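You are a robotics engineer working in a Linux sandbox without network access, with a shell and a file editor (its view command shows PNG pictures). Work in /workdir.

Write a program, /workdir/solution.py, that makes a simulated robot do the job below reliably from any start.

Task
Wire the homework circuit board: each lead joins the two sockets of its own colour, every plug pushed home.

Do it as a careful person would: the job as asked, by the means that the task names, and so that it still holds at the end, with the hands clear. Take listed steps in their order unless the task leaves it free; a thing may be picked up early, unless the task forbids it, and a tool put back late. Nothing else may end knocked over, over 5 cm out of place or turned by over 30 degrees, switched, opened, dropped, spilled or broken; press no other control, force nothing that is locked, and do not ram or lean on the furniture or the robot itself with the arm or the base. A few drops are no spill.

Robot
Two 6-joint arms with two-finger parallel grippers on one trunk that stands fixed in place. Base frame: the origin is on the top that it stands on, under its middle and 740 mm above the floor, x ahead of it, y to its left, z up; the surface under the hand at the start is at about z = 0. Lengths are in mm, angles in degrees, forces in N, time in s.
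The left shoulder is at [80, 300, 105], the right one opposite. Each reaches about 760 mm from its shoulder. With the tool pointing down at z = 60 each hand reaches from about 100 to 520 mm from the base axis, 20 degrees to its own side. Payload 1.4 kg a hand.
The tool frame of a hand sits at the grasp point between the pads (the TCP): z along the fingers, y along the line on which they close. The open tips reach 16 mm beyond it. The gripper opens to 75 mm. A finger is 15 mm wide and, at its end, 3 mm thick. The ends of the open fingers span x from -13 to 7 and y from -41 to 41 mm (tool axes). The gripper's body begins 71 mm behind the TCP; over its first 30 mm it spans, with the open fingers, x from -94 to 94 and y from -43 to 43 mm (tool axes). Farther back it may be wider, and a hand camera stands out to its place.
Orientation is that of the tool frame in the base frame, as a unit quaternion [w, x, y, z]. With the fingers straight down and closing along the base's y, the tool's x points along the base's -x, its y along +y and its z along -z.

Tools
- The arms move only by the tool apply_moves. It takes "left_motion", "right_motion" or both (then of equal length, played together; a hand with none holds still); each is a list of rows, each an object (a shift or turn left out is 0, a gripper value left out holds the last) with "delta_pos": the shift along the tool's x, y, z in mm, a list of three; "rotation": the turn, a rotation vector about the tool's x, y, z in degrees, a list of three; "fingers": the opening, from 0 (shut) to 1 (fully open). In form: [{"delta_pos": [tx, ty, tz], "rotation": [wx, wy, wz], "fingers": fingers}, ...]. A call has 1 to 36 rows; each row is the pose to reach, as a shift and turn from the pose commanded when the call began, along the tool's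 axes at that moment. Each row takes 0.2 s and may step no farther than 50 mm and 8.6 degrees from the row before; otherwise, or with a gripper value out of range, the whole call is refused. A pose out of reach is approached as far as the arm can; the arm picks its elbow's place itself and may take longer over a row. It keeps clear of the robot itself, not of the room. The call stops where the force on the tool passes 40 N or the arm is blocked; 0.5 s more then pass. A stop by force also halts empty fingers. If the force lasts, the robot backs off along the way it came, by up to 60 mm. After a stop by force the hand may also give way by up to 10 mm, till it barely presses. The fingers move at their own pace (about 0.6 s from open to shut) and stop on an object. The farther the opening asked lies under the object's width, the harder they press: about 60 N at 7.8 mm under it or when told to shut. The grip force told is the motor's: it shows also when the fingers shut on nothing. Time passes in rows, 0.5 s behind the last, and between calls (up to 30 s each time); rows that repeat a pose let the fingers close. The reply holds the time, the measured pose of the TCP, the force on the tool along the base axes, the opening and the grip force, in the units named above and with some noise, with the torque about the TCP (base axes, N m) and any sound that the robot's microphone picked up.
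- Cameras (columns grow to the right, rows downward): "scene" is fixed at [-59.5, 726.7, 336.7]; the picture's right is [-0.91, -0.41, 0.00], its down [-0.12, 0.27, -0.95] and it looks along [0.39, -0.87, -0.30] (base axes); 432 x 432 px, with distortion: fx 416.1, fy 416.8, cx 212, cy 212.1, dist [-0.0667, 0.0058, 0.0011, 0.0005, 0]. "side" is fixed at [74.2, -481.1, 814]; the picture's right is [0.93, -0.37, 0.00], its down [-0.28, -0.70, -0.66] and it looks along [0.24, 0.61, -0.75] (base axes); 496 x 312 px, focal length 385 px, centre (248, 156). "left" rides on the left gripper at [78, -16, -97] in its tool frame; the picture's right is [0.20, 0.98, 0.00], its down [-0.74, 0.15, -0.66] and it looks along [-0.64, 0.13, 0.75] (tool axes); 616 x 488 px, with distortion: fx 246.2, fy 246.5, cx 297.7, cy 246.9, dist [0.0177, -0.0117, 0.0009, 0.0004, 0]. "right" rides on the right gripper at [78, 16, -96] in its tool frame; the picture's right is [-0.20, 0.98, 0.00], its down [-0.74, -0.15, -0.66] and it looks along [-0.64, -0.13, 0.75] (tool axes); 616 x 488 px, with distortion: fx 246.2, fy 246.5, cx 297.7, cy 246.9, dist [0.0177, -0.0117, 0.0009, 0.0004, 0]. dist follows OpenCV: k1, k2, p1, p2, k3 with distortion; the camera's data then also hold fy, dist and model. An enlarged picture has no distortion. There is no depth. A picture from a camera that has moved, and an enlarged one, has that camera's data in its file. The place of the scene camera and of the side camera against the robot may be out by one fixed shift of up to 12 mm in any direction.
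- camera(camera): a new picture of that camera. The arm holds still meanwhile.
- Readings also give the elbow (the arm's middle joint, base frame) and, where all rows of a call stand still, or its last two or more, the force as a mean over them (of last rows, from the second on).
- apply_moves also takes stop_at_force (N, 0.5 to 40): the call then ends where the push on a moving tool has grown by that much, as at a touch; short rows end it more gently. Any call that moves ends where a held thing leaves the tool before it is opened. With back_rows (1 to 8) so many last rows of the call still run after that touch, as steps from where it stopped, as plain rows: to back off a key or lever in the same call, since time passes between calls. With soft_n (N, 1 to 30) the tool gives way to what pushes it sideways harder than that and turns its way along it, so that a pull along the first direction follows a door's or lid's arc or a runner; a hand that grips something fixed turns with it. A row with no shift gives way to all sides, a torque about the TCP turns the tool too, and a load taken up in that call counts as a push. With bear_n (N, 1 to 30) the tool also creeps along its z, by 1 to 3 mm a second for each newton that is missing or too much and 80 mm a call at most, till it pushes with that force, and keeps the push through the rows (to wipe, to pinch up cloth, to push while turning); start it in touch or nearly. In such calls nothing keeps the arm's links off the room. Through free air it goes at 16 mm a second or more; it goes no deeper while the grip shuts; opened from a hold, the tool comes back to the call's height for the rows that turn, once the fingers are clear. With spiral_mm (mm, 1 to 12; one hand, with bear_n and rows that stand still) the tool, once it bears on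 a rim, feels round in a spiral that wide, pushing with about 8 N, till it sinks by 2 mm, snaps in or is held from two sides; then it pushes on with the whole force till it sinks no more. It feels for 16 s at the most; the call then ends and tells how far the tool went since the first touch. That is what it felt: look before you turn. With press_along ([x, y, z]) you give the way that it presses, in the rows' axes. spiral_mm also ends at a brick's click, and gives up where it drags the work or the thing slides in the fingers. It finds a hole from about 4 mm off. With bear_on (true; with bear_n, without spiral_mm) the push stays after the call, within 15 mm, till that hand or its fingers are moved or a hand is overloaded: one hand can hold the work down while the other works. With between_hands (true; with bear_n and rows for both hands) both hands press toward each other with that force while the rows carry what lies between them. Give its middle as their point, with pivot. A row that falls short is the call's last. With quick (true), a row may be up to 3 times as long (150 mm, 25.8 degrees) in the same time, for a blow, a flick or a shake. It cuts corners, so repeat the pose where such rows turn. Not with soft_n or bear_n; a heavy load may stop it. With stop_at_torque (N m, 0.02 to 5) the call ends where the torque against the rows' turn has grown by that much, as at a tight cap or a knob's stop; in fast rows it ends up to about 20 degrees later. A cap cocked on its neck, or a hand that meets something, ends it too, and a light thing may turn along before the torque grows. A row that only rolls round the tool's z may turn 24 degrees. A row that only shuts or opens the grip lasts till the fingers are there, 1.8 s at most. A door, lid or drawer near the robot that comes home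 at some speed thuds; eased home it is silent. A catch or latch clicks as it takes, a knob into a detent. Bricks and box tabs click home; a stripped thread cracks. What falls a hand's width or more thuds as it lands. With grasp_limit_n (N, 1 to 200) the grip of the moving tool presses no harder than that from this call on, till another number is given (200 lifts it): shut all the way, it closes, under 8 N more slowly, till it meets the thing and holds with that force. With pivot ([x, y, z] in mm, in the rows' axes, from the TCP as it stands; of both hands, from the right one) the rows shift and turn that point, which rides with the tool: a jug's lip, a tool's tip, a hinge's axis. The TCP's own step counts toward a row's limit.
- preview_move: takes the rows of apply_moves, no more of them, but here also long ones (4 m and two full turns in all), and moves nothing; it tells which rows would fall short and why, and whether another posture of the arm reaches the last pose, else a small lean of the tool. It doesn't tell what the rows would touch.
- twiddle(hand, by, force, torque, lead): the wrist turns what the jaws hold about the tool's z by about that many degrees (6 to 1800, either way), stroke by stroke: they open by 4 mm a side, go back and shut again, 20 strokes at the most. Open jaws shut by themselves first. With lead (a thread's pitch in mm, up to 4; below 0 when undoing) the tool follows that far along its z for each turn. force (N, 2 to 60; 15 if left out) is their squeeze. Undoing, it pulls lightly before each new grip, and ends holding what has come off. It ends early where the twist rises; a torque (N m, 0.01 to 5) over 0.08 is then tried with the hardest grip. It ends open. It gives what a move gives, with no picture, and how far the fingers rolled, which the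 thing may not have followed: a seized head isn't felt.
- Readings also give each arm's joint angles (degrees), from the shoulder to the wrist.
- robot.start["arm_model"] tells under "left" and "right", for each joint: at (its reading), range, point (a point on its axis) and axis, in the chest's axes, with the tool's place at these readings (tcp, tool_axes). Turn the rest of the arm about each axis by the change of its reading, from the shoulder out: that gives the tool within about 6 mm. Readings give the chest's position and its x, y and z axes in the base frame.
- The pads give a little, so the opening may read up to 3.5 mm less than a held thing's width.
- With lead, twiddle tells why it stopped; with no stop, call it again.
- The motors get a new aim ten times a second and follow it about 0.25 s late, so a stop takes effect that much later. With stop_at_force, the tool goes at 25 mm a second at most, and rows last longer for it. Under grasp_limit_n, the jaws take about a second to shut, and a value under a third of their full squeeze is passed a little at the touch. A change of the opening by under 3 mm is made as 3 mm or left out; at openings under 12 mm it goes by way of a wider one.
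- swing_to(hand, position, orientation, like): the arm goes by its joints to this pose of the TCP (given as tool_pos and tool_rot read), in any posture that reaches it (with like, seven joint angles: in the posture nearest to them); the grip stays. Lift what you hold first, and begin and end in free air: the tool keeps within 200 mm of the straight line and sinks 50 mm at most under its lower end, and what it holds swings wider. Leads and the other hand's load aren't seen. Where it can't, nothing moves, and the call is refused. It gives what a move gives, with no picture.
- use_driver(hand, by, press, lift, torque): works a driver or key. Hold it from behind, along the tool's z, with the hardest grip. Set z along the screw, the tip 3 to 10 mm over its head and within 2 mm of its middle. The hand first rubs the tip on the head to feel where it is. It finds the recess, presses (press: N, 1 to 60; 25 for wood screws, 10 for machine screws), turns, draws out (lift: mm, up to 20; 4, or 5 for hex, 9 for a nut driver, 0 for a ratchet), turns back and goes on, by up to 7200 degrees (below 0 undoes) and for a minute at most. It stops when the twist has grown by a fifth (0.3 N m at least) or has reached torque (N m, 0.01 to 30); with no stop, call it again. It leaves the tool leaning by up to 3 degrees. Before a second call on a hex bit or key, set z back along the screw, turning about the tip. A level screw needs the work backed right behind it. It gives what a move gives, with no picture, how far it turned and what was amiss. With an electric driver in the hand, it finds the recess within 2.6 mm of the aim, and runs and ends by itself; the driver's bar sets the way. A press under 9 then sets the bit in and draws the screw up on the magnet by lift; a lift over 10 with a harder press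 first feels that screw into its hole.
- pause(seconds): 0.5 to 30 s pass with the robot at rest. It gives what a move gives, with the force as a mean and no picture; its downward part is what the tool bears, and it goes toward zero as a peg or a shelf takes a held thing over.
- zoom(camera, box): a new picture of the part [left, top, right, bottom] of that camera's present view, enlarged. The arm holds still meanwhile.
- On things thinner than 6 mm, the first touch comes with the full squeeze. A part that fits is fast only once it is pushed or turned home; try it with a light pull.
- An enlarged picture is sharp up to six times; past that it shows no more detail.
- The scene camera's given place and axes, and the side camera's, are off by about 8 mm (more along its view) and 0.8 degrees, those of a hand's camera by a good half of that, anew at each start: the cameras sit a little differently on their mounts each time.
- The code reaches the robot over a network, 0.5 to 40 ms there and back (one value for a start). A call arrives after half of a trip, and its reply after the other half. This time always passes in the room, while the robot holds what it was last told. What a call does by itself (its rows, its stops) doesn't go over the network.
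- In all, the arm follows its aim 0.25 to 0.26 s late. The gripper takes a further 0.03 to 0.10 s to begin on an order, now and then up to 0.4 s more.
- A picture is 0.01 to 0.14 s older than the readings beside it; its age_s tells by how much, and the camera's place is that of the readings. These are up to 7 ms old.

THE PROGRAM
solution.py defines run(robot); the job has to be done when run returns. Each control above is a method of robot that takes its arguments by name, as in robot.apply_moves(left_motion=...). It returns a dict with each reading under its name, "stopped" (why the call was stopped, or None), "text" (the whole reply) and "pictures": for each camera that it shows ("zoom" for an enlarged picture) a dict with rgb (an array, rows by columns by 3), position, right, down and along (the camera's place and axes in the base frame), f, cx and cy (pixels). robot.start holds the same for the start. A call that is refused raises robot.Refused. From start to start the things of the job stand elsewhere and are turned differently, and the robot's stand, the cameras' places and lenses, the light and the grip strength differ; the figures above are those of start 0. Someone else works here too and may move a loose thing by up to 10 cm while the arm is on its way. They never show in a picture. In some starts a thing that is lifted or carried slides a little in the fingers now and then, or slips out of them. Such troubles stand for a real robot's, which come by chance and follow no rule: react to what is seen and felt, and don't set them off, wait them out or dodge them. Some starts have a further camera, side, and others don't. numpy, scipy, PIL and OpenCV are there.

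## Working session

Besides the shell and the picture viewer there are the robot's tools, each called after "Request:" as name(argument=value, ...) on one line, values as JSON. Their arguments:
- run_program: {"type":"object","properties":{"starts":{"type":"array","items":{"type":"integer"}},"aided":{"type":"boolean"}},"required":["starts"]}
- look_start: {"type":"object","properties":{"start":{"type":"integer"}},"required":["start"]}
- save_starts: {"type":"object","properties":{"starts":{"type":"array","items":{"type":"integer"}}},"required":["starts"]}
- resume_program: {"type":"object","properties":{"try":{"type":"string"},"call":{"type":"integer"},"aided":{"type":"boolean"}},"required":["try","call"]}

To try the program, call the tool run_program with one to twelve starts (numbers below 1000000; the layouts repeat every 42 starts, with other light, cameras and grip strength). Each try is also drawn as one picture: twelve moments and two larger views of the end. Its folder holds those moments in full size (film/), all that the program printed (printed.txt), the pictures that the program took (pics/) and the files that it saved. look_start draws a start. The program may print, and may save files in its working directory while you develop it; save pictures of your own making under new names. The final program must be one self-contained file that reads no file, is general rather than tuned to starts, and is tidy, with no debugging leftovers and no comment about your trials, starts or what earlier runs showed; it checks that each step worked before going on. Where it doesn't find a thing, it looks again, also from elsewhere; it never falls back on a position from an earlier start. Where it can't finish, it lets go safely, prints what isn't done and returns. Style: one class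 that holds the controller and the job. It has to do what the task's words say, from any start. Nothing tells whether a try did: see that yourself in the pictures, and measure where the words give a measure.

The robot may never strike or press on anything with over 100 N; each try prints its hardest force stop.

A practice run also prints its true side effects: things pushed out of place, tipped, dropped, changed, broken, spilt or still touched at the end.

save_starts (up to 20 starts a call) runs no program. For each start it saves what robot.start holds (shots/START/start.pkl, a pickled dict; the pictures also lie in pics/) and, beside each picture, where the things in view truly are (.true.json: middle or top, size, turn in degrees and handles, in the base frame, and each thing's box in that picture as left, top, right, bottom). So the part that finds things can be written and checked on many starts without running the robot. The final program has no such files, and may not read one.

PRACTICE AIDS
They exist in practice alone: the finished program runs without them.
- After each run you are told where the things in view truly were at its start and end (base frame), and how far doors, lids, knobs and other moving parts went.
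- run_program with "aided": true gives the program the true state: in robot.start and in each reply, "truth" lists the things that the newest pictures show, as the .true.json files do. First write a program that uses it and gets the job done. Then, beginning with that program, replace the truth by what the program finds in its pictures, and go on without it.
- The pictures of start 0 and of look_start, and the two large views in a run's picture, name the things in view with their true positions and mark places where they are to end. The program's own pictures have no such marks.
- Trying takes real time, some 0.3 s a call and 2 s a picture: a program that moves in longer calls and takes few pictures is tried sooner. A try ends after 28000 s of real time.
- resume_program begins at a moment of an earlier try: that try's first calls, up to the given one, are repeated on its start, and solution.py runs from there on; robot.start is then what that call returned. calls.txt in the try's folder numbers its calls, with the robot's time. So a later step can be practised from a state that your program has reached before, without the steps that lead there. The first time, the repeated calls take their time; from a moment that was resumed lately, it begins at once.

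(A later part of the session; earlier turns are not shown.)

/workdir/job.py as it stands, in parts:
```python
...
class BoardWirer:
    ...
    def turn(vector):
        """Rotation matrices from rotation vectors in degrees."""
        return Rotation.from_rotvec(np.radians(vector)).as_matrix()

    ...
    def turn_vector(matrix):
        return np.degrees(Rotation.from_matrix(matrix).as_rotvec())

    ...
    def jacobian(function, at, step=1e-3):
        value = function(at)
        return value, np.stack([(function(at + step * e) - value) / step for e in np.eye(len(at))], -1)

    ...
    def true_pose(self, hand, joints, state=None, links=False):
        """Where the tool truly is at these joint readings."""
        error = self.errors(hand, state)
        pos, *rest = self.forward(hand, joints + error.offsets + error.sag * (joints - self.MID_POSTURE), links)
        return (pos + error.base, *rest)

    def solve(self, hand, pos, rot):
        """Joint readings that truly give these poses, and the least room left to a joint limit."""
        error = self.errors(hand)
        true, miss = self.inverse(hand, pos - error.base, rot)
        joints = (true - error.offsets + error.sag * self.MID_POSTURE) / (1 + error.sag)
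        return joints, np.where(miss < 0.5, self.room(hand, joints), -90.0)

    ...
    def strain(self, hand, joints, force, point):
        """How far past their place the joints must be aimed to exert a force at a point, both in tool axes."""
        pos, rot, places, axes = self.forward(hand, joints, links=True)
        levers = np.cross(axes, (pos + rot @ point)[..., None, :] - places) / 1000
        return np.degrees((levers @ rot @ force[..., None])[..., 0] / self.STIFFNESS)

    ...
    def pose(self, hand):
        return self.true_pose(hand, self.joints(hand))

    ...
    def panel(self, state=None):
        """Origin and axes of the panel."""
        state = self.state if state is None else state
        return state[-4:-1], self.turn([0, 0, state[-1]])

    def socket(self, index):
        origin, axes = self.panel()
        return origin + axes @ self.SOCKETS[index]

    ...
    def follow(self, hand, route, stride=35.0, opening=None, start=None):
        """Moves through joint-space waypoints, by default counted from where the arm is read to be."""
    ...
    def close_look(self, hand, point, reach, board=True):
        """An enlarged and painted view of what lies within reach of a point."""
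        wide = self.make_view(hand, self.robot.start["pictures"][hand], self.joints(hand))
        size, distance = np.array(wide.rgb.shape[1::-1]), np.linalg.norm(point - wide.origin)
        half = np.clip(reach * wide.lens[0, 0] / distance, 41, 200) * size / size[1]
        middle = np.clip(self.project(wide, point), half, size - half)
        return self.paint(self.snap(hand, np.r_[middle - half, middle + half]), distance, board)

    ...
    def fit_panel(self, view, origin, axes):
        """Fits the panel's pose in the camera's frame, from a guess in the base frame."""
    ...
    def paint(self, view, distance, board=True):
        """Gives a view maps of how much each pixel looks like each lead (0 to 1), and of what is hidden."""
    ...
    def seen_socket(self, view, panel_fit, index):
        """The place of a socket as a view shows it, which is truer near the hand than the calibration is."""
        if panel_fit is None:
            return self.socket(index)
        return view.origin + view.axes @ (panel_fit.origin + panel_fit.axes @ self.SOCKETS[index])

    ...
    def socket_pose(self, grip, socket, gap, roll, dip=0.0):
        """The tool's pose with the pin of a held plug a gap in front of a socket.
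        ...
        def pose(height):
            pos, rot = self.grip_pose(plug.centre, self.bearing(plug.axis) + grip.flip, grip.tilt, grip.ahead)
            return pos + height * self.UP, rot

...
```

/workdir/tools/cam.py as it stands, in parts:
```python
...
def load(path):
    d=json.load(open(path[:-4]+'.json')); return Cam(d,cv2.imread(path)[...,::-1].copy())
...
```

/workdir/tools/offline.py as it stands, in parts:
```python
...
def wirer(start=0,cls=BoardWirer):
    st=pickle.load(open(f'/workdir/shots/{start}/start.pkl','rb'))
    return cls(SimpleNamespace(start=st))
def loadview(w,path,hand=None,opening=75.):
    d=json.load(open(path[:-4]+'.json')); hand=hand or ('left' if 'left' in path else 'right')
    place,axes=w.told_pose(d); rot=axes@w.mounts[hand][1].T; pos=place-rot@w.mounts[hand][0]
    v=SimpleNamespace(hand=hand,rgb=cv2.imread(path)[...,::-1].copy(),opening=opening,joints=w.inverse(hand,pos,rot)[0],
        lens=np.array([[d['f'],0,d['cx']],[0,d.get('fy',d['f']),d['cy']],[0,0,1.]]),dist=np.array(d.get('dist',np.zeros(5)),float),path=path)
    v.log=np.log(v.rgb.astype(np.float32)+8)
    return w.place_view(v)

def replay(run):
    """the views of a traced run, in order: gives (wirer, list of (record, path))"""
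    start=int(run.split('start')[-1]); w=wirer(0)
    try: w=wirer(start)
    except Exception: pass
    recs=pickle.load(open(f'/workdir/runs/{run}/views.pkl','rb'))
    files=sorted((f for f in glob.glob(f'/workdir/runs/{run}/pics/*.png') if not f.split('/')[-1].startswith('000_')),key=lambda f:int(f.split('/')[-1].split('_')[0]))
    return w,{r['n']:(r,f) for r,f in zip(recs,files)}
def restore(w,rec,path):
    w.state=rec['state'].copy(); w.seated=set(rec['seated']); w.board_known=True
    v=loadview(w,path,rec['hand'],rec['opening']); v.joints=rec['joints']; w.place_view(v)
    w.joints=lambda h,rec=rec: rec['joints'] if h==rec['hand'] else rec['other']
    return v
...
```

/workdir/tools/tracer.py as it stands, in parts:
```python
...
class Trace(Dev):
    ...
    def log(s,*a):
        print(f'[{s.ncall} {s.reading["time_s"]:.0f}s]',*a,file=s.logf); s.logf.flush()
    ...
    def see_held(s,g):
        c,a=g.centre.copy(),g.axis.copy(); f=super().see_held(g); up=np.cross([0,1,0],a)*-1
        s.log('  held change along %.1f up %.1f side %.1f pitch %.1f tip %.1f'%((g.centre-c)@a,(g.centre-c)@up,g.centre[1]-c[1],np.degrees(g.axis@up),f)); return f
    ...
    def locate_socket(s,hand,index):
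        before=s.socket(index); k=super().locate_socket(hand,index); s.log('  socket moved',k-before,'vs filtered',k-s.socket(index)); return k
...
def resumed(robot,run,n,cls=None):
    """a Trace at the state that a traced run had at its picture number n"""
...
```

Request:
resume_program(try="015_start0", call=57, aided=true)

```text
start 0: the program ran to its end; ended at 158 s after 57 calls; force stops 0; side effects: circuit board is still touched; circuit black lead a is still touched; picture: runs/016_start0/film.png
truly, at the start (base frame, mm): yellow test lead middle [212.0, 104.0, 6.0]; yellow banana plug middle [201.0, 231.0, 6.0], turned -1.0 degrees; yellow banana plug middle [242.0, 230.0, 6.0], turned -1.0 degrees; blue test lead middle [286.0, 86.0, 4.0]; blue banana plug middle [271.0, 212.0, 6.0], turned 0.0 degrees; blue banana plug middle [312.0, 212.0, 6.0], turned 0.0 degrees; red test lead middle [391.0, -26.0, 4.0]; black test lead middle [352.0, 93.0, 4.0]; black banana plug middle [346.0, 212.0, 6.0], turned -3.0 degrees; black banana plug middle [386.0, 210.0, 6.0], turned -3.0 degrees; homework circuit board middle [520.0, 115.0, 62.0], turned -82.0 degrees; yellow fish t-shirt middle [476.0, 628.0, 32.0], its own corners (two of the hem, then the upper outer ends) [[458.0, 619.0, 21.0], [479.0, 613.0, 1.0], [495.0, 688.0, 1.0], [500.0, 523.0, 8.0]], the middle of its top edge [538.0, 624.0, 1.0], 19% lying open
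truly, at the end (base frame, mm): yellow test lead middle [212.0, 104.0, 6.0]; yellow banana plug middle [201.0, 231.0, 6.0], turned -1.0 degrees; yellow banana plug middle [242.0, 230.0, 6.0], turned -1.0 degrees; blue test lead middle [286.0, 86.0, 4.0]; blue banana plug middle [271.0, 212.0, 6.0], turned 0.0 degrees; blue banana plug middle [311.0, 212.0, 6.0], turned 0.0 degrees; red test lead middle [391.0, -26.0, 4.0]; red banana plug middle [300.0, -99.0, 6.0], turned 122.0 degrees; red banana plug middle [279.0, -64.0, 6.0], turned 122.0 degrees; black test lead middle [313.0, 90.0, 13.0]; black banana plug middle [399.0, 117.0, 44.0], turned -70.0 degrees; black banana plug middle [383.0, 201.0, 6.0], turned -24.0 degrees; homework circuit board middle [520.0, 115.0, 62.0], turned -82.0 degrees; yellow fish t-shirt middle [476.0, 628.0, 32.0], its own corners (two of the hem, then the upper outer ends) [[458.0, 619.0, 21.0], [479.0, 613.0, 1.0], [495.0, 688.0, 1.0], [500.0, 523.0, 8.0]], the middle of its top edge [538.0, 624.0, 1.0], 19% lying open
```

```bash
cd /workdir && cat runs/016_start0/trace.txt | cut -c1-200
```

```text
[1 89s]   held change along -2.7 up -0.3 side 0.5 pitch -7.6 tip 5.2
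[3 91s] 1 [ 0.01 -0.25  0.43 -0.1  -0.07  0.04] lag [ 0.09  0.15 -0.33  0.3   0.27  0.16] [1.5, 0.8, -0.6]
[4 92s] 2 [ 0.1  -0.18  0.31  0.52  0.2   0.36] lag [ 0.1  -0.02 -0.11 -0.12  0.2   0.04] [-2.6, -4.0, -1.2]
[5 92s] 3 [ 0.21 -0.23  0.24  0.65  0.26  0.45] lag [ 0.09 -0.07  0.06 -0.05  0.34  0.15] [2.1, 3.2, 0.3]
[6 93s] 4 [ 0.43 -0.52  0.71  0.69  0.76  0.78] lag [-0.03  0.12 -0.31  0.11  0.04  0.02] [-2.9, -5.4, -1.9]
[7 94s] 5 [ 0.44 -0.7   0.91  0.66  0.77  0.78] lag [ 0.06  0.2  -0.41  0.34  0.23  0.22] [3.3, 2.5, -0.4]
[8 94s] 6 [ 0.61 -0.72  0.81  1.27  1.19  1.24] lag [-0.01  0.12 -0.21 -0.07  0.01 -0.04] [0.4, -0.4, -2.1]
[9 95s] 7 [ 0.58 -0.74  0.85  1.23  1.18  1.22] lag [ 0.12  0.04 -0.15  0.17  0.22  0.18] [-0.1, 0.3, -0.1]
[10 96s] 8 [ 0.61 -0.9   1.1   1.62  1.55  1.67] lag [ 0.19  0.1  -0.3  -0.02  0.05 -0.07] [-4.6, -4.7, -2.1]
[11 97s] 7 [ 0.81 -0.94  0.63  1.99  1.62  1.71] lag [-0.11  0.24  0.07 -0.59 -0.22 -0.31] [-1.4, -2.0, -0.4]
[12 97s] 6 [ 0.75 -0.98  0.76  1.6   1.58  1.27] lag [-0.15  0.38 -0.16 -0.4  -0.38 -0.07] [0.0, -1.1, -1.1]
[13 98s] 5 [ 0.81 -0.84  0.63  1.25  1.47  1.31] lag [-0.31  0.34 -0.13 -0.25 -0.47 -0.31] [-2.8, -4.3, -0.3]
[14 99s] 4 [ 0.55 -0.84  0.73  0.67  1.06  1.  ] lag [-0.15  0.44 -0.33  0.13 -0.26 -0.2 ] [-5.0, -4.4, -1.0]
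[15 100s] 3 [ 0.57 -0.79  0.4   0.87  1.    1.04] lag [-0.27  0.49 -0.1  -0.27 -0.4  -0.44] [-1.5, -1.4, 0.1]
[16 100s] 2 [ 0.52 -0.78  0.35  0.59  0.72  0.43] lag [-0.32  0.58 -0.15 -0.19 -0.32 -0.03] [-2.1, -1.3, 0.6]
[17 101s] 1 [ 0.55 -0.49 -0.18  0.76  0.66  0.47] lag [-0.45  0.39  0.28 -0.56 -0.46 -0.27] [-3.4, -4.3, -1.0]
[18 102s] 0 [ 0.29 -0.41 -0.32  0.63  0.23  0.44] lag [-0.29  0.41  0.32 -0.63 -0.23 -0.44] [2.1, 3.4, 0.5]
[19 102s] -1 [ 0.43 -0.33 -0.05  0.    0.26  0.06] lag [-0.53  0.43 -0.05 -0.2  -0.46 -0.26] [-3.2, -6.0, -0.6]
[20 103s] -2 [ 0.24 -0.16 -0.54  0.3   0.18  0.01] lag [-0.44  0.36  0.34 -0.7  -0.58 -0.41] [-1.6, -1.9, -0.6]
[21 104s] -3 [-0.06 -0.19 -0.37 -0.23 -0.52 -0.34] lag [-0.24  0.49  0.07 -0.37 -0.08 -0.26] [-1.2, -1.6, 0.0]
[22 105s] -4 [-0.13 -0.14 -0.19 -0.82 -0.53 -0.33] lag [-0.27  0.54 -0.21  0.02 -0.27 -0.47] [2.5, 3.5, 0.2]
[23 105s] -5 [-0.33 -0.14 -0.16 -0.98 -1.06 -0.97] lag [-0.17  0.64 -0.34 -0.02  0.06 -0.03] [1.3, 1.5, 0.5]
[24 106s] -6 [-0.34 -0.01 -0.42 -0.92 -0.96 -0.91] lag [-0.26  0.61 -0.18 -0.28 -0.24 -0.29] [-3.4, -2.2, -1.1]
[25 107s] -7 [-0.39  0.22 -0.6  -1.11 -0.98 -1.21] lag [-0.31  0.48 -0.1  -0.29 -0.42 -0.19] [-4.2, -6.1, -1.2]
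[26 108s] -8 [-0.41  0.26 -0.7  -1.21 -1.04 -1.35] lag [-0.39  0.54 -0.1  -0.39 -0.56 -0.25] [-2.0, -1.1, 0.2]
[27 108s] -7 [-0.42  0.24 -0.69 -1.2  -1.04 -1.36] lag [-0.28  0.46 -0.01 -0.2  -0.36 -0.04] [0.6, 0.8, 0.5]
[28 109s] -6 [-0.34  0.26 -0.32 -1.44 -1.03 -1.39] lag [-0.26  0.34 -0.28  0.24 -0.17  0.19] [-1.8, -3.4, -0.8]
[29 110s] -5 [-0.32  0.26 -0.4  -1.15 -0.9  -1.02] lag [-0.18  0.24 -0.1   0.15 -0.1   0.02] [0.6, 0.7, -0.2]
[30 110s] -4 [-0.27  0.17 -0.05 -1.24 -0.72 -1.02] lag [-0.13  0.23 -0.35  0.44 -0.08  0.22] [1.5, 1.9, 0.6]
[31 111s] -3 [-0.24  0.21 -0.11 -0.86 -0.59 -0.62] lag [-0.06  0.09 -0.19  0.26 -0.01  0.02] [3.1, 3.3, -0.1]
[32 112s] -2 [-0.09  0.12  0.05 -0.62 -0.35 -0.26] lag [-0.11  0.08 -0.25  0.22 -0.05 -0.14] [-2.6, -5.0, -0.7]
[33 113s] -1 [-0.17 -0.    0.2  -0.66 -0.4  -0.33] lag [ 0.07  0.1  -0.3   0.46  0.2   0.13] [1.8, 1.7, 0.0]
[34 113s] 0 [-0.13  0.08  0.03  0.23  0.27 -0.05] lag [ 0.13 -0.08 -0.03 -0.23 -0.27  0.05] [3.7, 5.7, 0.6]
[35 114s] 1 [ 0.14 -0.3   0.56 -0.08  0.24  0.08] lag [-0.04  0.2  -0.46  0.28 -0.04  0.12] [5.6, 4.6, -0.2]
[36 115s] 2 [ 0.28 -0.21  0.43  0.53  0.53  0.44] lag [-0.08  0.01 -0.23 -0.13 -0.13 -0.04] [-1.4, -3.7, 1.2]
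[37 115s] 3 [ 0.37 -0.29  0.41  0.64  0.58  0.52] lag [-0.07 -0.01 -0.11 -0.04  0.02  0.08] [1.8, 1.2, -0.4]
[38 116s] 4 [ 0.31 -0.52  0.66  0.62  0.55  0.47] lag [ 0.09  0.12 -0.26  0.18  0.25  0.33] [3.7, 4.0, 1.3]
[39 117s] 4 [ 0.32 -0.51  0.72  0.55  0.56  0.48] lag [ 0.08  0.11 -0.32  0.25  0.24  0.32] [1.4, 1.3, -0.2]
[40 118s] 4 [ 0.32 -0.51  0.72  0.55  0.56  0.48] lag [ 0.08  0.11 -0.32  0.25  0.24  0.32] [1.6, 1.8, -0.8]
[41 123s] pause [ 0.32 -0.51  0.72  0.55  0.56  0.48]
[42 124s] jump [-0.09  0.07 -0.17  0.14 -0.1   0.36]
[43 124s] back [-0.43  0.65 -0.13 -0.21 -0.49  0.01]
[45 132s] dither [-0.16  0.45 -0.09 -0.19 -0.44 -0.11]
[46 132s] jump [-0.48  0.6  -0.15 -0.57 -0.45 -0.21]
[47 133s] back [ 0.03 -0.17  0.19  0.02  0.    0.51]
[49 140s] dither [-0.04  0.35 -0.27  0.11 -0.18  0.05]
[50 141s] jump [ 0.02  0.06 -0.2   0.09 -0.06  0.09]
[51 142s] back [-0.46  0.74 -0.33 -0.29 -0.61 -0.36]
[53 149s] dither [-0.16  0.36 -0.08 -0.31 -0.28 -0.2 ]
[54 150s] jump [-0.27  0.55 -0.07 -0.6  -0.43 -0.37]
[55 150s] back [ 0.13 -0.07 -0.04  0.34 -0.05  0.3 ]
[57 158s] dither [-0.06  0.24 -0.16  0.42  0.15  0.07]
```

```bash
cd /workdir && cat > /tmp/fr.py <<'EOF'
import sys,re; sys.path.insert(0,'/workdir/tools')
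from offline import *
w=wirer(0); recs={r['n']:r for r in pickle.load(open('runs/015_start0/views.pkl','rb'))}; r=recs[58]; w.state=r['state']
g=SimpleNamespace(hand='right',centre=r['held'][1],axis=r['held'][2])
q0=w.solve('right',*w.socket_pose(g,w.socket(3),45.,15.))[0]; A=w.panel()[1]; print(q0)
def tip(q):
    P,R=w.true_pose('right',q); return (P+R@w.tip(g))@A
np.set_printoptions(precision=1)
step=np.array([.1,-.1,.1,.2,.2,.2])
for l in open('runs/016_start0/trace.txt'):
    m=re.findall(r'\[([-\d. e]+)\]',l)
    if 'lag' in l:
        k=int(l.split()[2]); q=np.array(m[0].split(),float); print(k,'aim',tip(q0+k*step)-tip(q0),'tip',tip(q0+q)-tip(q0),'err',tip(q0+q)-tip(q0+k*step))
    elif any(x in l for x in('jump','back','dither')):
        d=np.array(m[0].split(),float); print(l.split()[2],tip(q0-d)-tip(q0))
print(w.jacobian(tip,q0)[1])
EOF
python3 /tmp/fr.py
```

```text
[48.7 36.8 75.5 37.8 94.2 40.8]
1 aim [-1.1 -0.5 -0.1] tip [-1.2 -0.6 -0.2] err [-0.1 -0.1 -0.2]
2 aim [-2.2 -1.  -0.1] tip [-2.7 -1.9 -1.4] err [-0.6 -0.9 -1.2]
3 aim [-3.2 -1.5 -0.2] tip [-3.4 -1.3 -0.7] err [-0.2  0.2 -0.5]
4 aim [-4.3 -2.  -0.3] tip [-5.2 -2.3 -1. ] err [-0.9 -0.3 -0.7]
5 aim [-5.4 -2.5 -0.3] tip [-5.7 -2.7 -0.5] err [-0.4 -0.1 -0.2]
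6 aim [-6.4 -3.1 -0.4] tip [-7.4 -3.7 -0.8] err [-0.9 -0.7 -0.4]
7 aim [-7.5 -3.6 -0.5] tip [-7.2 -3.9 -0.8] err [ 0.3 -0.3 -0.3]
8 aim [-8.6 -4.1 -0.5] tip [-8.6 -6.3 -1.6] err [ 0.  -2.2 -1.1]
7 aim [-7.5 -3.6 -0.5] tip [-9.1 -4.5  1.1] err [-1.6 -0.9  1.6]
6 aim [-6.4 -3.1 -0.4] tip [-8.  -4.3  1.4] err [-1.6 -1.2  1.8]
5 aim [-5.4 -2.5 -0.3] tip [-7.2 -2.3  1.6] err [-1.9  0.3  2. ]
4 aim [-4.3 -2.  -0.3] tip [-5.1 -1.9  2.1] err [-0.8  0.1  2.4]
3 aim [-3.2 -1.5 -0.2] tip [-4.8 -1.1  3.3] err [-1.6  0.4  3.5]
2 aim [-2.2 -1.  -0.1] tip [-4.1 -0.   4. ] err [-2.   1.   4.2]
1 aim [-1.1 -0.5 -0.1] tip [-3.3  1.4  4.4] err [-2.2  1.9  4.5]
0 aim [0. 0. 0.] tip [-1.8  1.3  4.7] err [-1.8  1.3  4.7]
-1 aim [1.1 0.5 0.1] tip [-1.7  2.9  3.5] err [-2.8  2.4  3.5]
-2 aim [2.2 1.  0.2] tip [-0.   2.3  4.5] err [-2.2  1.3  4.3]
-3 aim [3.2 1.5 0.3] tip [1.4 2.7 4.6] err [-1.8  1.2  4.4]
-4 aim [4.3 2.  0.3] tip [2.9 3.2 4.3] err [-1.4  1.2  3.9]
-5 aim [5.4 2.4 0.4] tip [3.5 3.2 4.3] err [-2.   0.8  3.8]
-6 aim [6.5 2.9 0.5] tip [4.4 3.5 4.6] err [-2.1  0.5  4.1]
-7 aim [7.6 3.4 0.6] tip [5.7 4.  4. ] err [-1.9  0.6  3.4]
-8 aim [8.7 3.9 0.8] tip [6.3 4.5 4.5] err [-2.4  0.6  3.8]
-7 aim [7.6 3.4 0.6] tip [6.3 4.3 4.6] err [-1.3  0.9  4. ]
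-6 aim [6.5 2.9 0.5] tip [5.2 4.4 2.5] err [-1.3  1.5  2. ]
-5 aim [5.4 2.4 0.4] tip [4.8 3.8 2.4] err [-0.6  1.4  2. ]
-4 aim [4.3 2.  0.3] tip [4.  2.9 1.2] err [-0.4  1.   0.9]
-3 aim [3.2 1.5 0.3] tip [3.1 2.1 0.4] err [-0.2  0.6  0.2]
-2 aim [2.2 1.  0.2] tip [ 1.4  1.6 -0.2] err [-0.7  0.6 -0.4]
-1 aim [1.1 0.5 0.1] tip [1.5 0.8 0. ] err [ 0.4  0.3 -0.1]
0 aim [0. 0. 0.] tip [ 0.5 -2.5 -1.4] err [ 0.5 -2.5 -1.4]
1 aim [-1.1 -0.5 -0.1] tip [-1.9 -0.9 -0.6] err [-0.8 -0.4 -0.5]
2 aim [-2.2 -1.  -0.1] tip [-3.6 -1.8 -1.8] err [-1.4 -0.8 -1.7]
3 aim [-3.2 -1.5 -0.2] tip [-4.2 -1.4 -1.1] err [-1.   0.1 -0.9]
4 aim [-4.3 -2.  -0.3] tip [-4.6 -2.4 -0.6] err [-0.2 -0.4 -0.3]
4 aim [-4.3 -2.  -0.3] tip [-4.6 -2.3 -0.9] err [-0.3 -0.3 -0.6]
4 aim [-4.3 -2.  -0.3] tip [-4.6 -2.3 -0.9] err [-0.3 -0.3 -0.6]
jump [-0.5  0.2 -0.1]
back [-2.2  1.4  5. ]
dither [-0.6 -0.4  3.4]
jump [-3.8  0.9  3.6]
back [ 0.8  0.2 -0.4]
dither [-0.2 -0.5  1.8]
jump [-0.1 -0.7 -0.5]
back [-3.   0.6  4.4]
dither [-1.3 -0.3  2.3]
jump [-2.4 -0.5  3.6]
back [ 1.8 -0.5 -0.2]
dither [0.2 1.6 2.1]
[[-6.2 -0.8 -3.5 -3.   2.1 -0. ]
 [ 7.5 -0.7 -3.1 -2.7 -2.6  0.3]
 [ 0.  -9.5 -6.6 -2.2  0.3  0.1]]
```

```bash
cd /workdir && cat > solution.py <<'EOF'
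import sys; sys.path.insert(0,'/workdir/tools')
from tracer import *
def run(robot):
    s=resumed(robot,'015_start0',58); h='right'; g=s.held
    s.see_held(g); s.locate_socket(h,3)
    A=s.panel()[1]; rot=s.socket_pose(g,s.socket(3),0,15.)[1]
    def J(p): return s.solve(h,sock+A@p-rot@s.tip(g),rot)[0]
    def tip():
        P,R=s.pose(h); return (P+R@s.tip(g)-sock)@A
    def go(route,stride=3.): s.follow(h,route,stride=stride,start=s.aims[h])
    sock=s.socket(3); bias=np.zeros(3); back=[]
    go([J(np.array([-16.,0,0])),J(np.array([-5.,0,0]))])
    sock=s.locate_socket(h,3); bias-=tip()-(-5,0,0); s.log('first',tip())
    def approach(t,gain=.5):
        nonlocal bias
        go(back+[J(bias+(-14,*t)),J(bias+(-3,*t))],stride=4.); a=tip(); bias-=gain*(a-(-3,*t)); return a
    approach((0,0),1.)
    for t in [(0,0),(0,0),(0,1.5),(0,-1.5),(1.5,0),(-1.5,0),(0,3),(0,-3),(3,0),(-3,0),(1.5,1.5),(-1.5,-1.5),(1.5,-1.5),(-1.5,1.5)]:
        b0=bias.copy(); a=approach(t)
        q=J(b0+(7,*t)); go([q]); b=tip()
        go([q+s.strain(h,q,4*g.axis,s.tip(g))],stride=8.); c=tip(); back=[q]
        s.log('PECK',t,'pre',a,'touch',b,'4N',c)
    for t in [(0,3),(0,-3),(3,0),(-3,0),(2.5,2.5),(-2.5,-2.5)]:
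        b0=bias.copy(); a=approach(t)
        q=J(b0+(7,*t)); go([q]); b=tip()
        ang=np.arange(1,37)*np.pi/5.5; rad=np.linspace(2,9,36)
        path=[J(b0+(7,t[0]+r*np.cos(x),t[1]+r*np.sin(x))) for x,r in zip(ang,rad)]
        s.sample_path=lambda hand,route,stride: np.array(route[1:])
        go(path[:18]); m=tip(); go(path[18:]+[q]); d=tip(); del s.sample_path
        go([q+s.strain(h,q,4*g.axis,s.tip(g))],stride=8.); c=tip(); back=[q]
        s.log('RUB',t,'pre',a,'touch',b,'half',m,'end',d,'4N',c)
    approach((0,0)); sock0=sock; sock=s.locate_socket(h,3); s.log('socket drift',(sock-sock0)@A); s.see_held(g)
    go([J(bias+(-45,0,14))],stride=10); s.close_look(h,s.socket(3),14,False)
EOF
```

```text
(no output)
```

Request:
resume_program(try="015_start0", call=57, aided=true)

```text
start 0: the program ran to its end; ended at 286 s after 82 calls; force stops 0; side effects: circuit board is still touched; circuit black lead a is still touched; picture: runs/017_start0/film.png
truly, at the start (base frame, mm): yellow test lead middle [212.0, 104.0, 6.0]; yellow banana plug middle [201.0, 231.0, 6.0], turned -1.0 degrees; yellow banana plug middle [242.0, 230.0, 6.0], turned -1.0 degrees; blue test lead middle [286.0, 86.0, 4.0]; blue banana plug middle [271.0, 212.0, 6.0], turned 0.0 degrees; blue banana plug middle [312.0, 212.0, 6.0], turned 0.0 degrees; red test lead middle [391.0, -26.0, 4.0]; black test lead middle [352.0, 93.0, 4.0]; black banana plug middle [346.0, 212.0, 6.0], turned -3.0 degrees; black banana plug middle [386.0, 210.0, 6.0], turned -3.0 degrees; homework circuit board middle [520.0, 115.0, 62.0], turned -82.0 degrees; yellow fish t-shirt middle [476.0, 628.0, 32.0], its own corners (two of the hem, then the upper outer ends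) [[458.0, 619.0, 21.0], [479.0, 613.0, 1.0], [495.0, 688.0, 1.0], [500.0, 523.0, 8.0]], the middle of its top edge [538.0, 624.0, 1.0], 19% lying open
truly, at the end (base frame, mm): yellow test lead middle [212.0, 104.0, 6.0]; yellow banana plug middle [201.0, 231.0, 6.0], turned -1.0 degrees; yellow banana plug middle [242.0, 230.0, 6.0], turned -1.0 degrees; blue test lead middle [286.0, 86.0, 5.0]; blue banana plug middle [271.0, 212.0, 6.0], turned 0.0 degrees; blue banana plug middle [311.0, 212.0, 6.0], turned 0.0 degrees; red test lead middle [391.0, -26.0, 4.0]; red banana plug middle [300.0, -99.0, 6.0], turned 122.0 degrees; red banana plug middle [279.0, -64.0, 6.0], turned 122.0 degrees; black test lead middle [325.0, 87.0, 17.0]; black banana plug middle [403.0, 114.0, 51.0], turned -84.0 degrees; black banana plug middle [385.0, 208.0, 6.0], turned -16.0 degrees; homework circuit board middle [520.0, 115.0, 62.0], turned -82.0 degrees; yellow fish t-shirt middle [476.0, 628.0, 32.0], its own corners (two of the hem, then the upper outer ends) [[458.0, 619.0, 21.0], [479.0, 613.0, 1.0], [495.0, 688.0, 1.0], [500.0, 523.0, 8.0]], the middle of its top edge [538.0, 624.0, 1.0], 19% lying open
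```

```bash
cd /workdir && cat runs/017_start0/trace.txt | cut -c1-200; ls runs/017_start0/pics/*.png | tail -4
```

```text
[1 89s]   held change along -2.7 up -0.3 side 0.5 pitch -7.6 tip 5.2
[2 89s]   socket moved [-0.2  1.4  0.3] vs filtered [0.1 0.1 0.3]
[4 92s]   socket moved [ 3.  -1.5  0.1] vs filtered [ 0.3 -0.1  0. ]
[4 92s] first [-9.7  2.4  2.5]
[8 98s] PECK (0, 0) pre [-0.6  0.7  0.8] touch [1.3 0.7 0.4] 4N [6.3 0.2 1.1]
[11 105s] PECK (0, 0) pre [2.6 3.1 0.8] touch [4.6 0.5 1.1] 4N [7.1 0.2 1.1]
[14 112s] PECK (0, 1.5) pre [3.6 1.7 1.9] touch [4.8 0.  2. ] 4N [ 7.  -0.2  3. ]
[17 119s] PECK (0, -1.5) pre [2.2 1.9 2.4] touch [ 4.3 -0.   1.9] 4N [ 6.4 -0.4  2.7]
[20 126s] PECK (1.5, 0) pre [-8.2 -3.5 -0.5] touch [-3.2 -1.9 -3.1] 4N [-2.  -2.3 -2.6]
[23 133s] PECK (-1.5, 0) pre [-7.1 -3.  -1.4] touch [-3.  -2.1 -4.1] 4N [-2.1 -2.  -4. ]
[26 139s] PECK (0, 3) pre [-5.8 -0.5  2.5] touch [0.5 0.1 2.1] 4N [4.9 0.2 3.4]
[29 146s] PECK (0, -3) pre [2.9 1.  1.8] touch [4.  0.1 1.5] 4N [ 7.3 -0.1  2. ]
[32 153s] PECK (3, 0) pre [3.4 3.  2.2] touch [5.3 0.8 2.1] 4N [ 7.3 -0.1  3. ]
[35 160s] PECK (-3, 0) pre [1.1 0.7 2.7] touch [ 1.9 -0.2  2.8] 4N [ 3.3 -0.4  3.3]
[38 168s] PECK (1.5, 1.5) pre [-12.5  -1.4  -3.5] touch [-3.9 -0.1 -3.4] 4N [-2.1 -1.6 -4.2]
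[41 174s] PECK (-1.5, -1.5) pre [-7.4 -2.9 -3.6] touch [-3.4 -2.  -7.2] 4N [-1.8 -2.2 -6.3]
[44 181s] PECK (1.5, -1.5) pre [-5.   1.4 -2.7] touch [-3.2  1.9 -5.5] 4N [-1.7  1.6 -5.5]
[47 188s] PECK (-1.5, 1.5) pre [-4.4 -1.9  1.4] touch [-2.9 -1.2 -2.9] 4N [-1.6 -1.2 -3.1]
[52 203s] RUB (0, 3) pre [-3.6 -1.2  2.2] touch [0.7 0.1 2.8] half [1.3 0.1 2.4] end [1.4 0.2 2.6] 4N [ 5.8 -0.2  2.9]
[57 218s] RUB (0, -3) pre [3.7 1.4 2. ] touch [5.1 0.4 2.5] half [6.2 0.2 2.2] end [5.9 0.7 2.2] 4N [7.6 0.2 2.2]
[62 234s] RUB (3, 0) pre [3.7 2.8 2.2] touch [5.7 0.6 2.3] half [6.3 0.3 2.2] end [5.8 0.9 2.2] 4N [7.4 0.2 3.4]
[67 250s] RUB (-3, 0) pre [1.7 2.1 2.6] touch [3.3 0.1 2.7] half [ 3.7 -0.2  2.3] end [ 3.9 -0.1  2.6] 4N [ 5.5 -0.5  2.8]
[72 265s] RUB (2.5, 2.5) pre [-12.2  -0.7  -2.8] touch [-3.4 -0.6 -3. ] half [ -3.8  -5.7 -10.3] end [-3.3 -0.2 -4.1] 4N [-2.1 -0.5 -3.9]
[77 280s] RUB (-2.5, -2.5) pre [-7.9 -4.5 -5. ] touch [-3.1 -3.9 -7.1] half [ -3.6  -7.  -13.6] end [ -3.4  -3.1 -11.8] 4N [ -1.9  -3.3 -10.5]
[79 284s]   socket moved [0.1 0.6 0. ] vs filtered [ 0.1  0.  -0. ]
[79 284s] socket drift [-0.   0.7 -0. ]
[80 284s]   held change along 1.2 up -0.3 side -0.2 pitch -2.9 tip 2.2
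runs/017_start0/pics/076_right.png
runs/017_start0/pics/170_right.png
runs/017_start0/pics/171_zoom.png
runs/017_start0/pics/173_zoom.png
```

```bash
cd /workdir && python3 -c "
import json,glob
f=sorted(glob.glob('shots/0/pics/*left.true.json')+glob.glob('shots/0/*left*.true.json'))[0]
t=json.load(open(f)); t=t['things'] if isinstance(t,dict) else t
for x in t:
    if 'banana' in x['name'] or 'board' in x['name']: print(x)
" | tail -3 | cut -c1-500
cat > /tmp/e.py <<'EOF'
import sys; sys.path.insert(0,'/workdir/tools')
from offline import *
run=sys.argv[1]; w,V=replay(run); g=None
for n,(rec,p) in V.items():
    if not rec['held']: continue
    v=restore(w,rec,p); P,R=v.tool; col,c,a=rec['held']
    o,yaw=rec['board']; A=w.turn([0,0,yaw]); so=o+A@w.SOCKETS[3]
    t=[x for x in rec['truth'] if x[0]==col and x[1][2]>20]
    if t:
        _,b,d,tilt=t[0]; mid=b+4*d; ax=d*np.sin(np.radians(tilt))+w.UP*np.cos(np.radians(tilt)); ax2=d*np.sin(np.radians(tilt))-w.UP*np.cos(np.radians(tilt))
    if 'zoom' in p:
        w.paint(v,np.linalg.norm(P+R@c-v.origin),False); w.pose=lambda h:v.tool; w.close_look=lambda *a,**k:v
        g=SimpleNamespace(hand=rec['hand'],colour=col,centre=c.copy(),axis=a.copy(),measured=False); w.see_held(g); print(n,'held',g.centre,np.degrees(np.arctan2(g.axis[2],-g.axis[0])).round(1))
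    else:
        fit=w.fit_panel(v,*w.panel()); k=w.seen_socket(v,fit,3); Ax=v.axes@fit.axes
        print(n,'   sock',k,'sup',fit.support,'est mid',(P+R@(g.centre+4*g.axis)-k)@Ax,'ax',np.degrees(R@g.axis@Ax)[1:],'| true mid',t and (mid-so)@A,t and (np.degrees(d@A)[1].round(1),tilt))
EOF
python3 /tmp/e.py 015_start0
```

```text
{'name': 'black banana plug', 'centre': [346.0, 212.0, 6.0], 'size': [12.0, 12.0, 52.0], 'yaw': -3.0, 'tilt': 90, 'foot_top_z': [-2.0, 15.0], 'box': [142, 48, 226, 83]}
{'name': 'black banana plug', 'centre': [386.0, 210.0, 6.0], 'size': [12.0, 12.0, 52.0], 'yaw': -3.0, 'tilt': 90, 'foot_top_z': [-2.0, 15.0], 'box': [149, 116, 222, 144]}
{'name': 'homework circuit board', 'centre': [520.0, 115.0, 62.0], 'size': [340.0, 100.0, 124.0], 'yaw': -82.0, 'tilt': 0, 'foot_top_z': [0.0, 124.0], 'box': [-36, 199, 265, 357]}
50 held [-1.  -0.  13.2] 28.7
51    sock [463.9 136.4  42.9] sup 178 est mid [-66.9   1.6  24.4] ax [ -1.2 -13.1] | true mid [-68.1   1.2  21. ] (np.float64(-40.5), 72)
58 held [ 1.5  0.5 12.2] 36.3
60    sock [464.  137.3  42.1] sup 227 est mid [-41.    0.1   5.9] ax [ 1.6 -4.8] | true mid [-38.1  -1.    5. ] (np.float64(-11.9), 86)
68 held [ 1.6  0.5 12.3] 36.8
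70    sock [463.5 139.5  42.8] sup 229 est mid [-38.8  -0.5  -0.8] ax [ 2. -7.] | true mid [-36.2  -1.3  -2. ] (np.float64(-15.8), 84)
77 held [ 1.   0.2 13.1] 36.5
79    sock [464.2 140.5  43.5] sup 229 est mid [-38.5  -0.5   0.2] ax [ 2.1 -6.5] | true mid [-36.2  -1.3   0. ] (np.float64(-15.8), 85)
86 held [ 0.9  0.3 13.1] 36.2
88    sock [464.6 141.1  43.3] sup 231 est mid [-37.7   0.    1.1] ax [ 1.9 -6.5] | true mid [-36.   -0.3   0. ] (np.float64(-16.8), 85)
95 held [ 1.   0.2 13.1] 36.4
97    sock [465.  141.4  43.3] sup 226 est mid [-39.    1.6   0.2] ax [ 2.  -6.7] | true mid [-36.9   0.8  -1. ] (np.float64(-15.8), 85)
104 held [ 1.   0.2 13.1] 36.4
106    sock [465.7 141.1  43. ] sup 226 est mid [-38.8   1.4   0.4] ax [ 2.2 -6.9] | true mid [-36.9   0.8   0. ] (np.float64(-15.8), 84)
113 held [ 1.   0.2 13.1] 36.4
115    sock [465.5 141.4  43.6] sup 226 est mid [-38.3   0.8   0.6] ax [ 1.9 -7. ] | true mid [-36.   -0.3   0. ] (np.float64(-17.7), 84)
122 held [ 1.6  0.4 12.3] 36.4
124    sock [465.2 141.8  43.1] sup 226 est mid [-39.4   1.1   0.7] ax [ 2.  -6.8] | true mid [-37.   -0.2   0. ] (np.float64(-16.8), 84)
```

```bash
cd /workdir && cat > /tmp/e2.py <<'EOF'
import sys; sys.path.insert(0,'/workdir/tools')
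from offline import *
w,V=replay('015_start0'); st=V[58][0]['state']
files=[p for n,(rec,p) in V.items() if rec['held'] and 'zoom' not in p]+sorted(glob.glob('runs/017_start0/pics/*right.png'))[1:]
w.state=st.copy(); w.board_known=True
for p in files:
    v=loadview(w,p,'right',11.); fit=w.fit_panel(v,*w.panel())
    if fit is None: print(p,None); continue
    k=w.seen_socket(v,fit,3); Ax=v.axes@fit.axes; A=w.panel()[1]
    print(p[5:],'sock',(k-w.socket(3))@A,'turn',w.turn_vector(A.T@Ax),'tool',(v.tool[0]-w.socket(3))@A,'q',v.joints,'sd',np.sqrt(np.diag(fit.cov))*10,fit.rims)
EOF
python3 /tmp/e2.py
```

```text
dir/runs/015_start0/pics/063_right.png sock [-0.  -0.  -0.1] turn [ 0.2  0.4 -0. ] tool [-75.2  -1.   38.1] q [45.7 54.5 35.5 71.5 86.1 42.4] sd [3.5 4.4 2.2 4.4 2.4 0.5] [24 24 24 11  0 21 24 24]
dir/runs/015_start0/pics/074_right.png sock [ 0.2  0.7 -0.8] turn [-0.1  1.8  0.2] tool [-49.3  -2.9  17.7] q [46.3 42.5 65.2 41.5 93.3 38.7] sd [2.  1.9 1.8 3.3 1.9 0.4] [24 24 24  9 13 24 24 24]
dir/runs/015_start0/pics/085_right.png sock [-0.9  1.8 -0.5] turn [-0.   1.8  0.3] tool [-48.   -2.5  11.7] q [46.  44.9 61.8 44.2 92.4 38.3] sd [1.8 1.8 1.6 3.3 1.8 0.4] [24 24 24 13 10 24 24 24]
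dir/runs/015_start0/pics/096_right.png sock [-0.7  2.   0.1] turn [0.  1.9 0.3] tool [-48.4  -2.3  13.7] q [45.8 44.1 63.1 43.1 91.9 38.3] sd [1.8 1.8 1.6 3.2 1.8 0.4] [24 24 24 11 11 24 24 24]
dir/runs/015_start0/pics/106_right.png sock [-0.7  2.1 -0.1] turn [-0.   1.8  0.3] tool [-47.6  -1.7  14.2] q [45.9 44.7 61.7 44.1 92.1 38.3] sd [1.8 1.8 1.6 3.3 1.8 0.4] [24 24 24 11 12 24 24 24]
dir/runs/015_start0/pics/116_right.png sock [-0.6  2.  -0.2] turn [-0.   1.8  0.3] tool [-48.7  -0.1  13.4] q [46.1 44.8 61.7 44.  92.2 38.4] sd [2.  1.8 1.7 3.3 1.8 0.4] [24 24 24  6 12 24 24 24]
dir/runs/015_start0/pics/127_right.png sock [-0.1  1.4 -0.4] turn [-0.   1.8  0.3] tool [-48.   -0.9  13.4] q [46.  45.1 61.  44.7 92.1 38.1] sd [1.9 1.8 1.7 3.3 1.8 0.4] [24 24 24  7 12 24 24 24]
dir/runs/015_start0/pics/137_right.png sock [-0.4  1.6  0.2] turn [0.  1.8 0.2] tool [-47.8  -1.2  14.2] q [45.9 44.9 61.2 44.6 91.9 38.5] sd [1.9 1.8 1.7 3.2 1.8 0.4] [24 24 24 10 12 24 24 24]
dir/runs/015_start0/pics/147_right.png sock [-0.8  1.9 -0.3] turn [-0.   1.9  0.3] tool [-48.4  -0.7  13.5] q [46.  45.  61.2 44.6 92.1 38.3] sd [1.9 1.8 1.7 3.3 1.8 0.4] [24 24 24  7 12 24 24 24]
017_start0/pics/076_right.png sock [ 1.9 -0.9 -0.5] turn [-0.2  1.8  0.1] tool [-44.3  -2.3  12.3] q [47.6 38.8 75.3 29.6 98.7 38.3] sd [1.8 1.9 1.8 4.  2.1 0.5] [24 24 24  7 15 24 24 24]
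017_start0/pics/170_right.png sock [ 1.7 -0.3 -0.8] turn [-0.2  1.9  0.1] tool [-39.8  -5.2   9. ] q [47.1 39.1 75.7 28.6 98.5 38. ] sd [1.6 1.6 1.6 4.1 2.1 0.5] [24 24 24 11 13 24 24 24]
```

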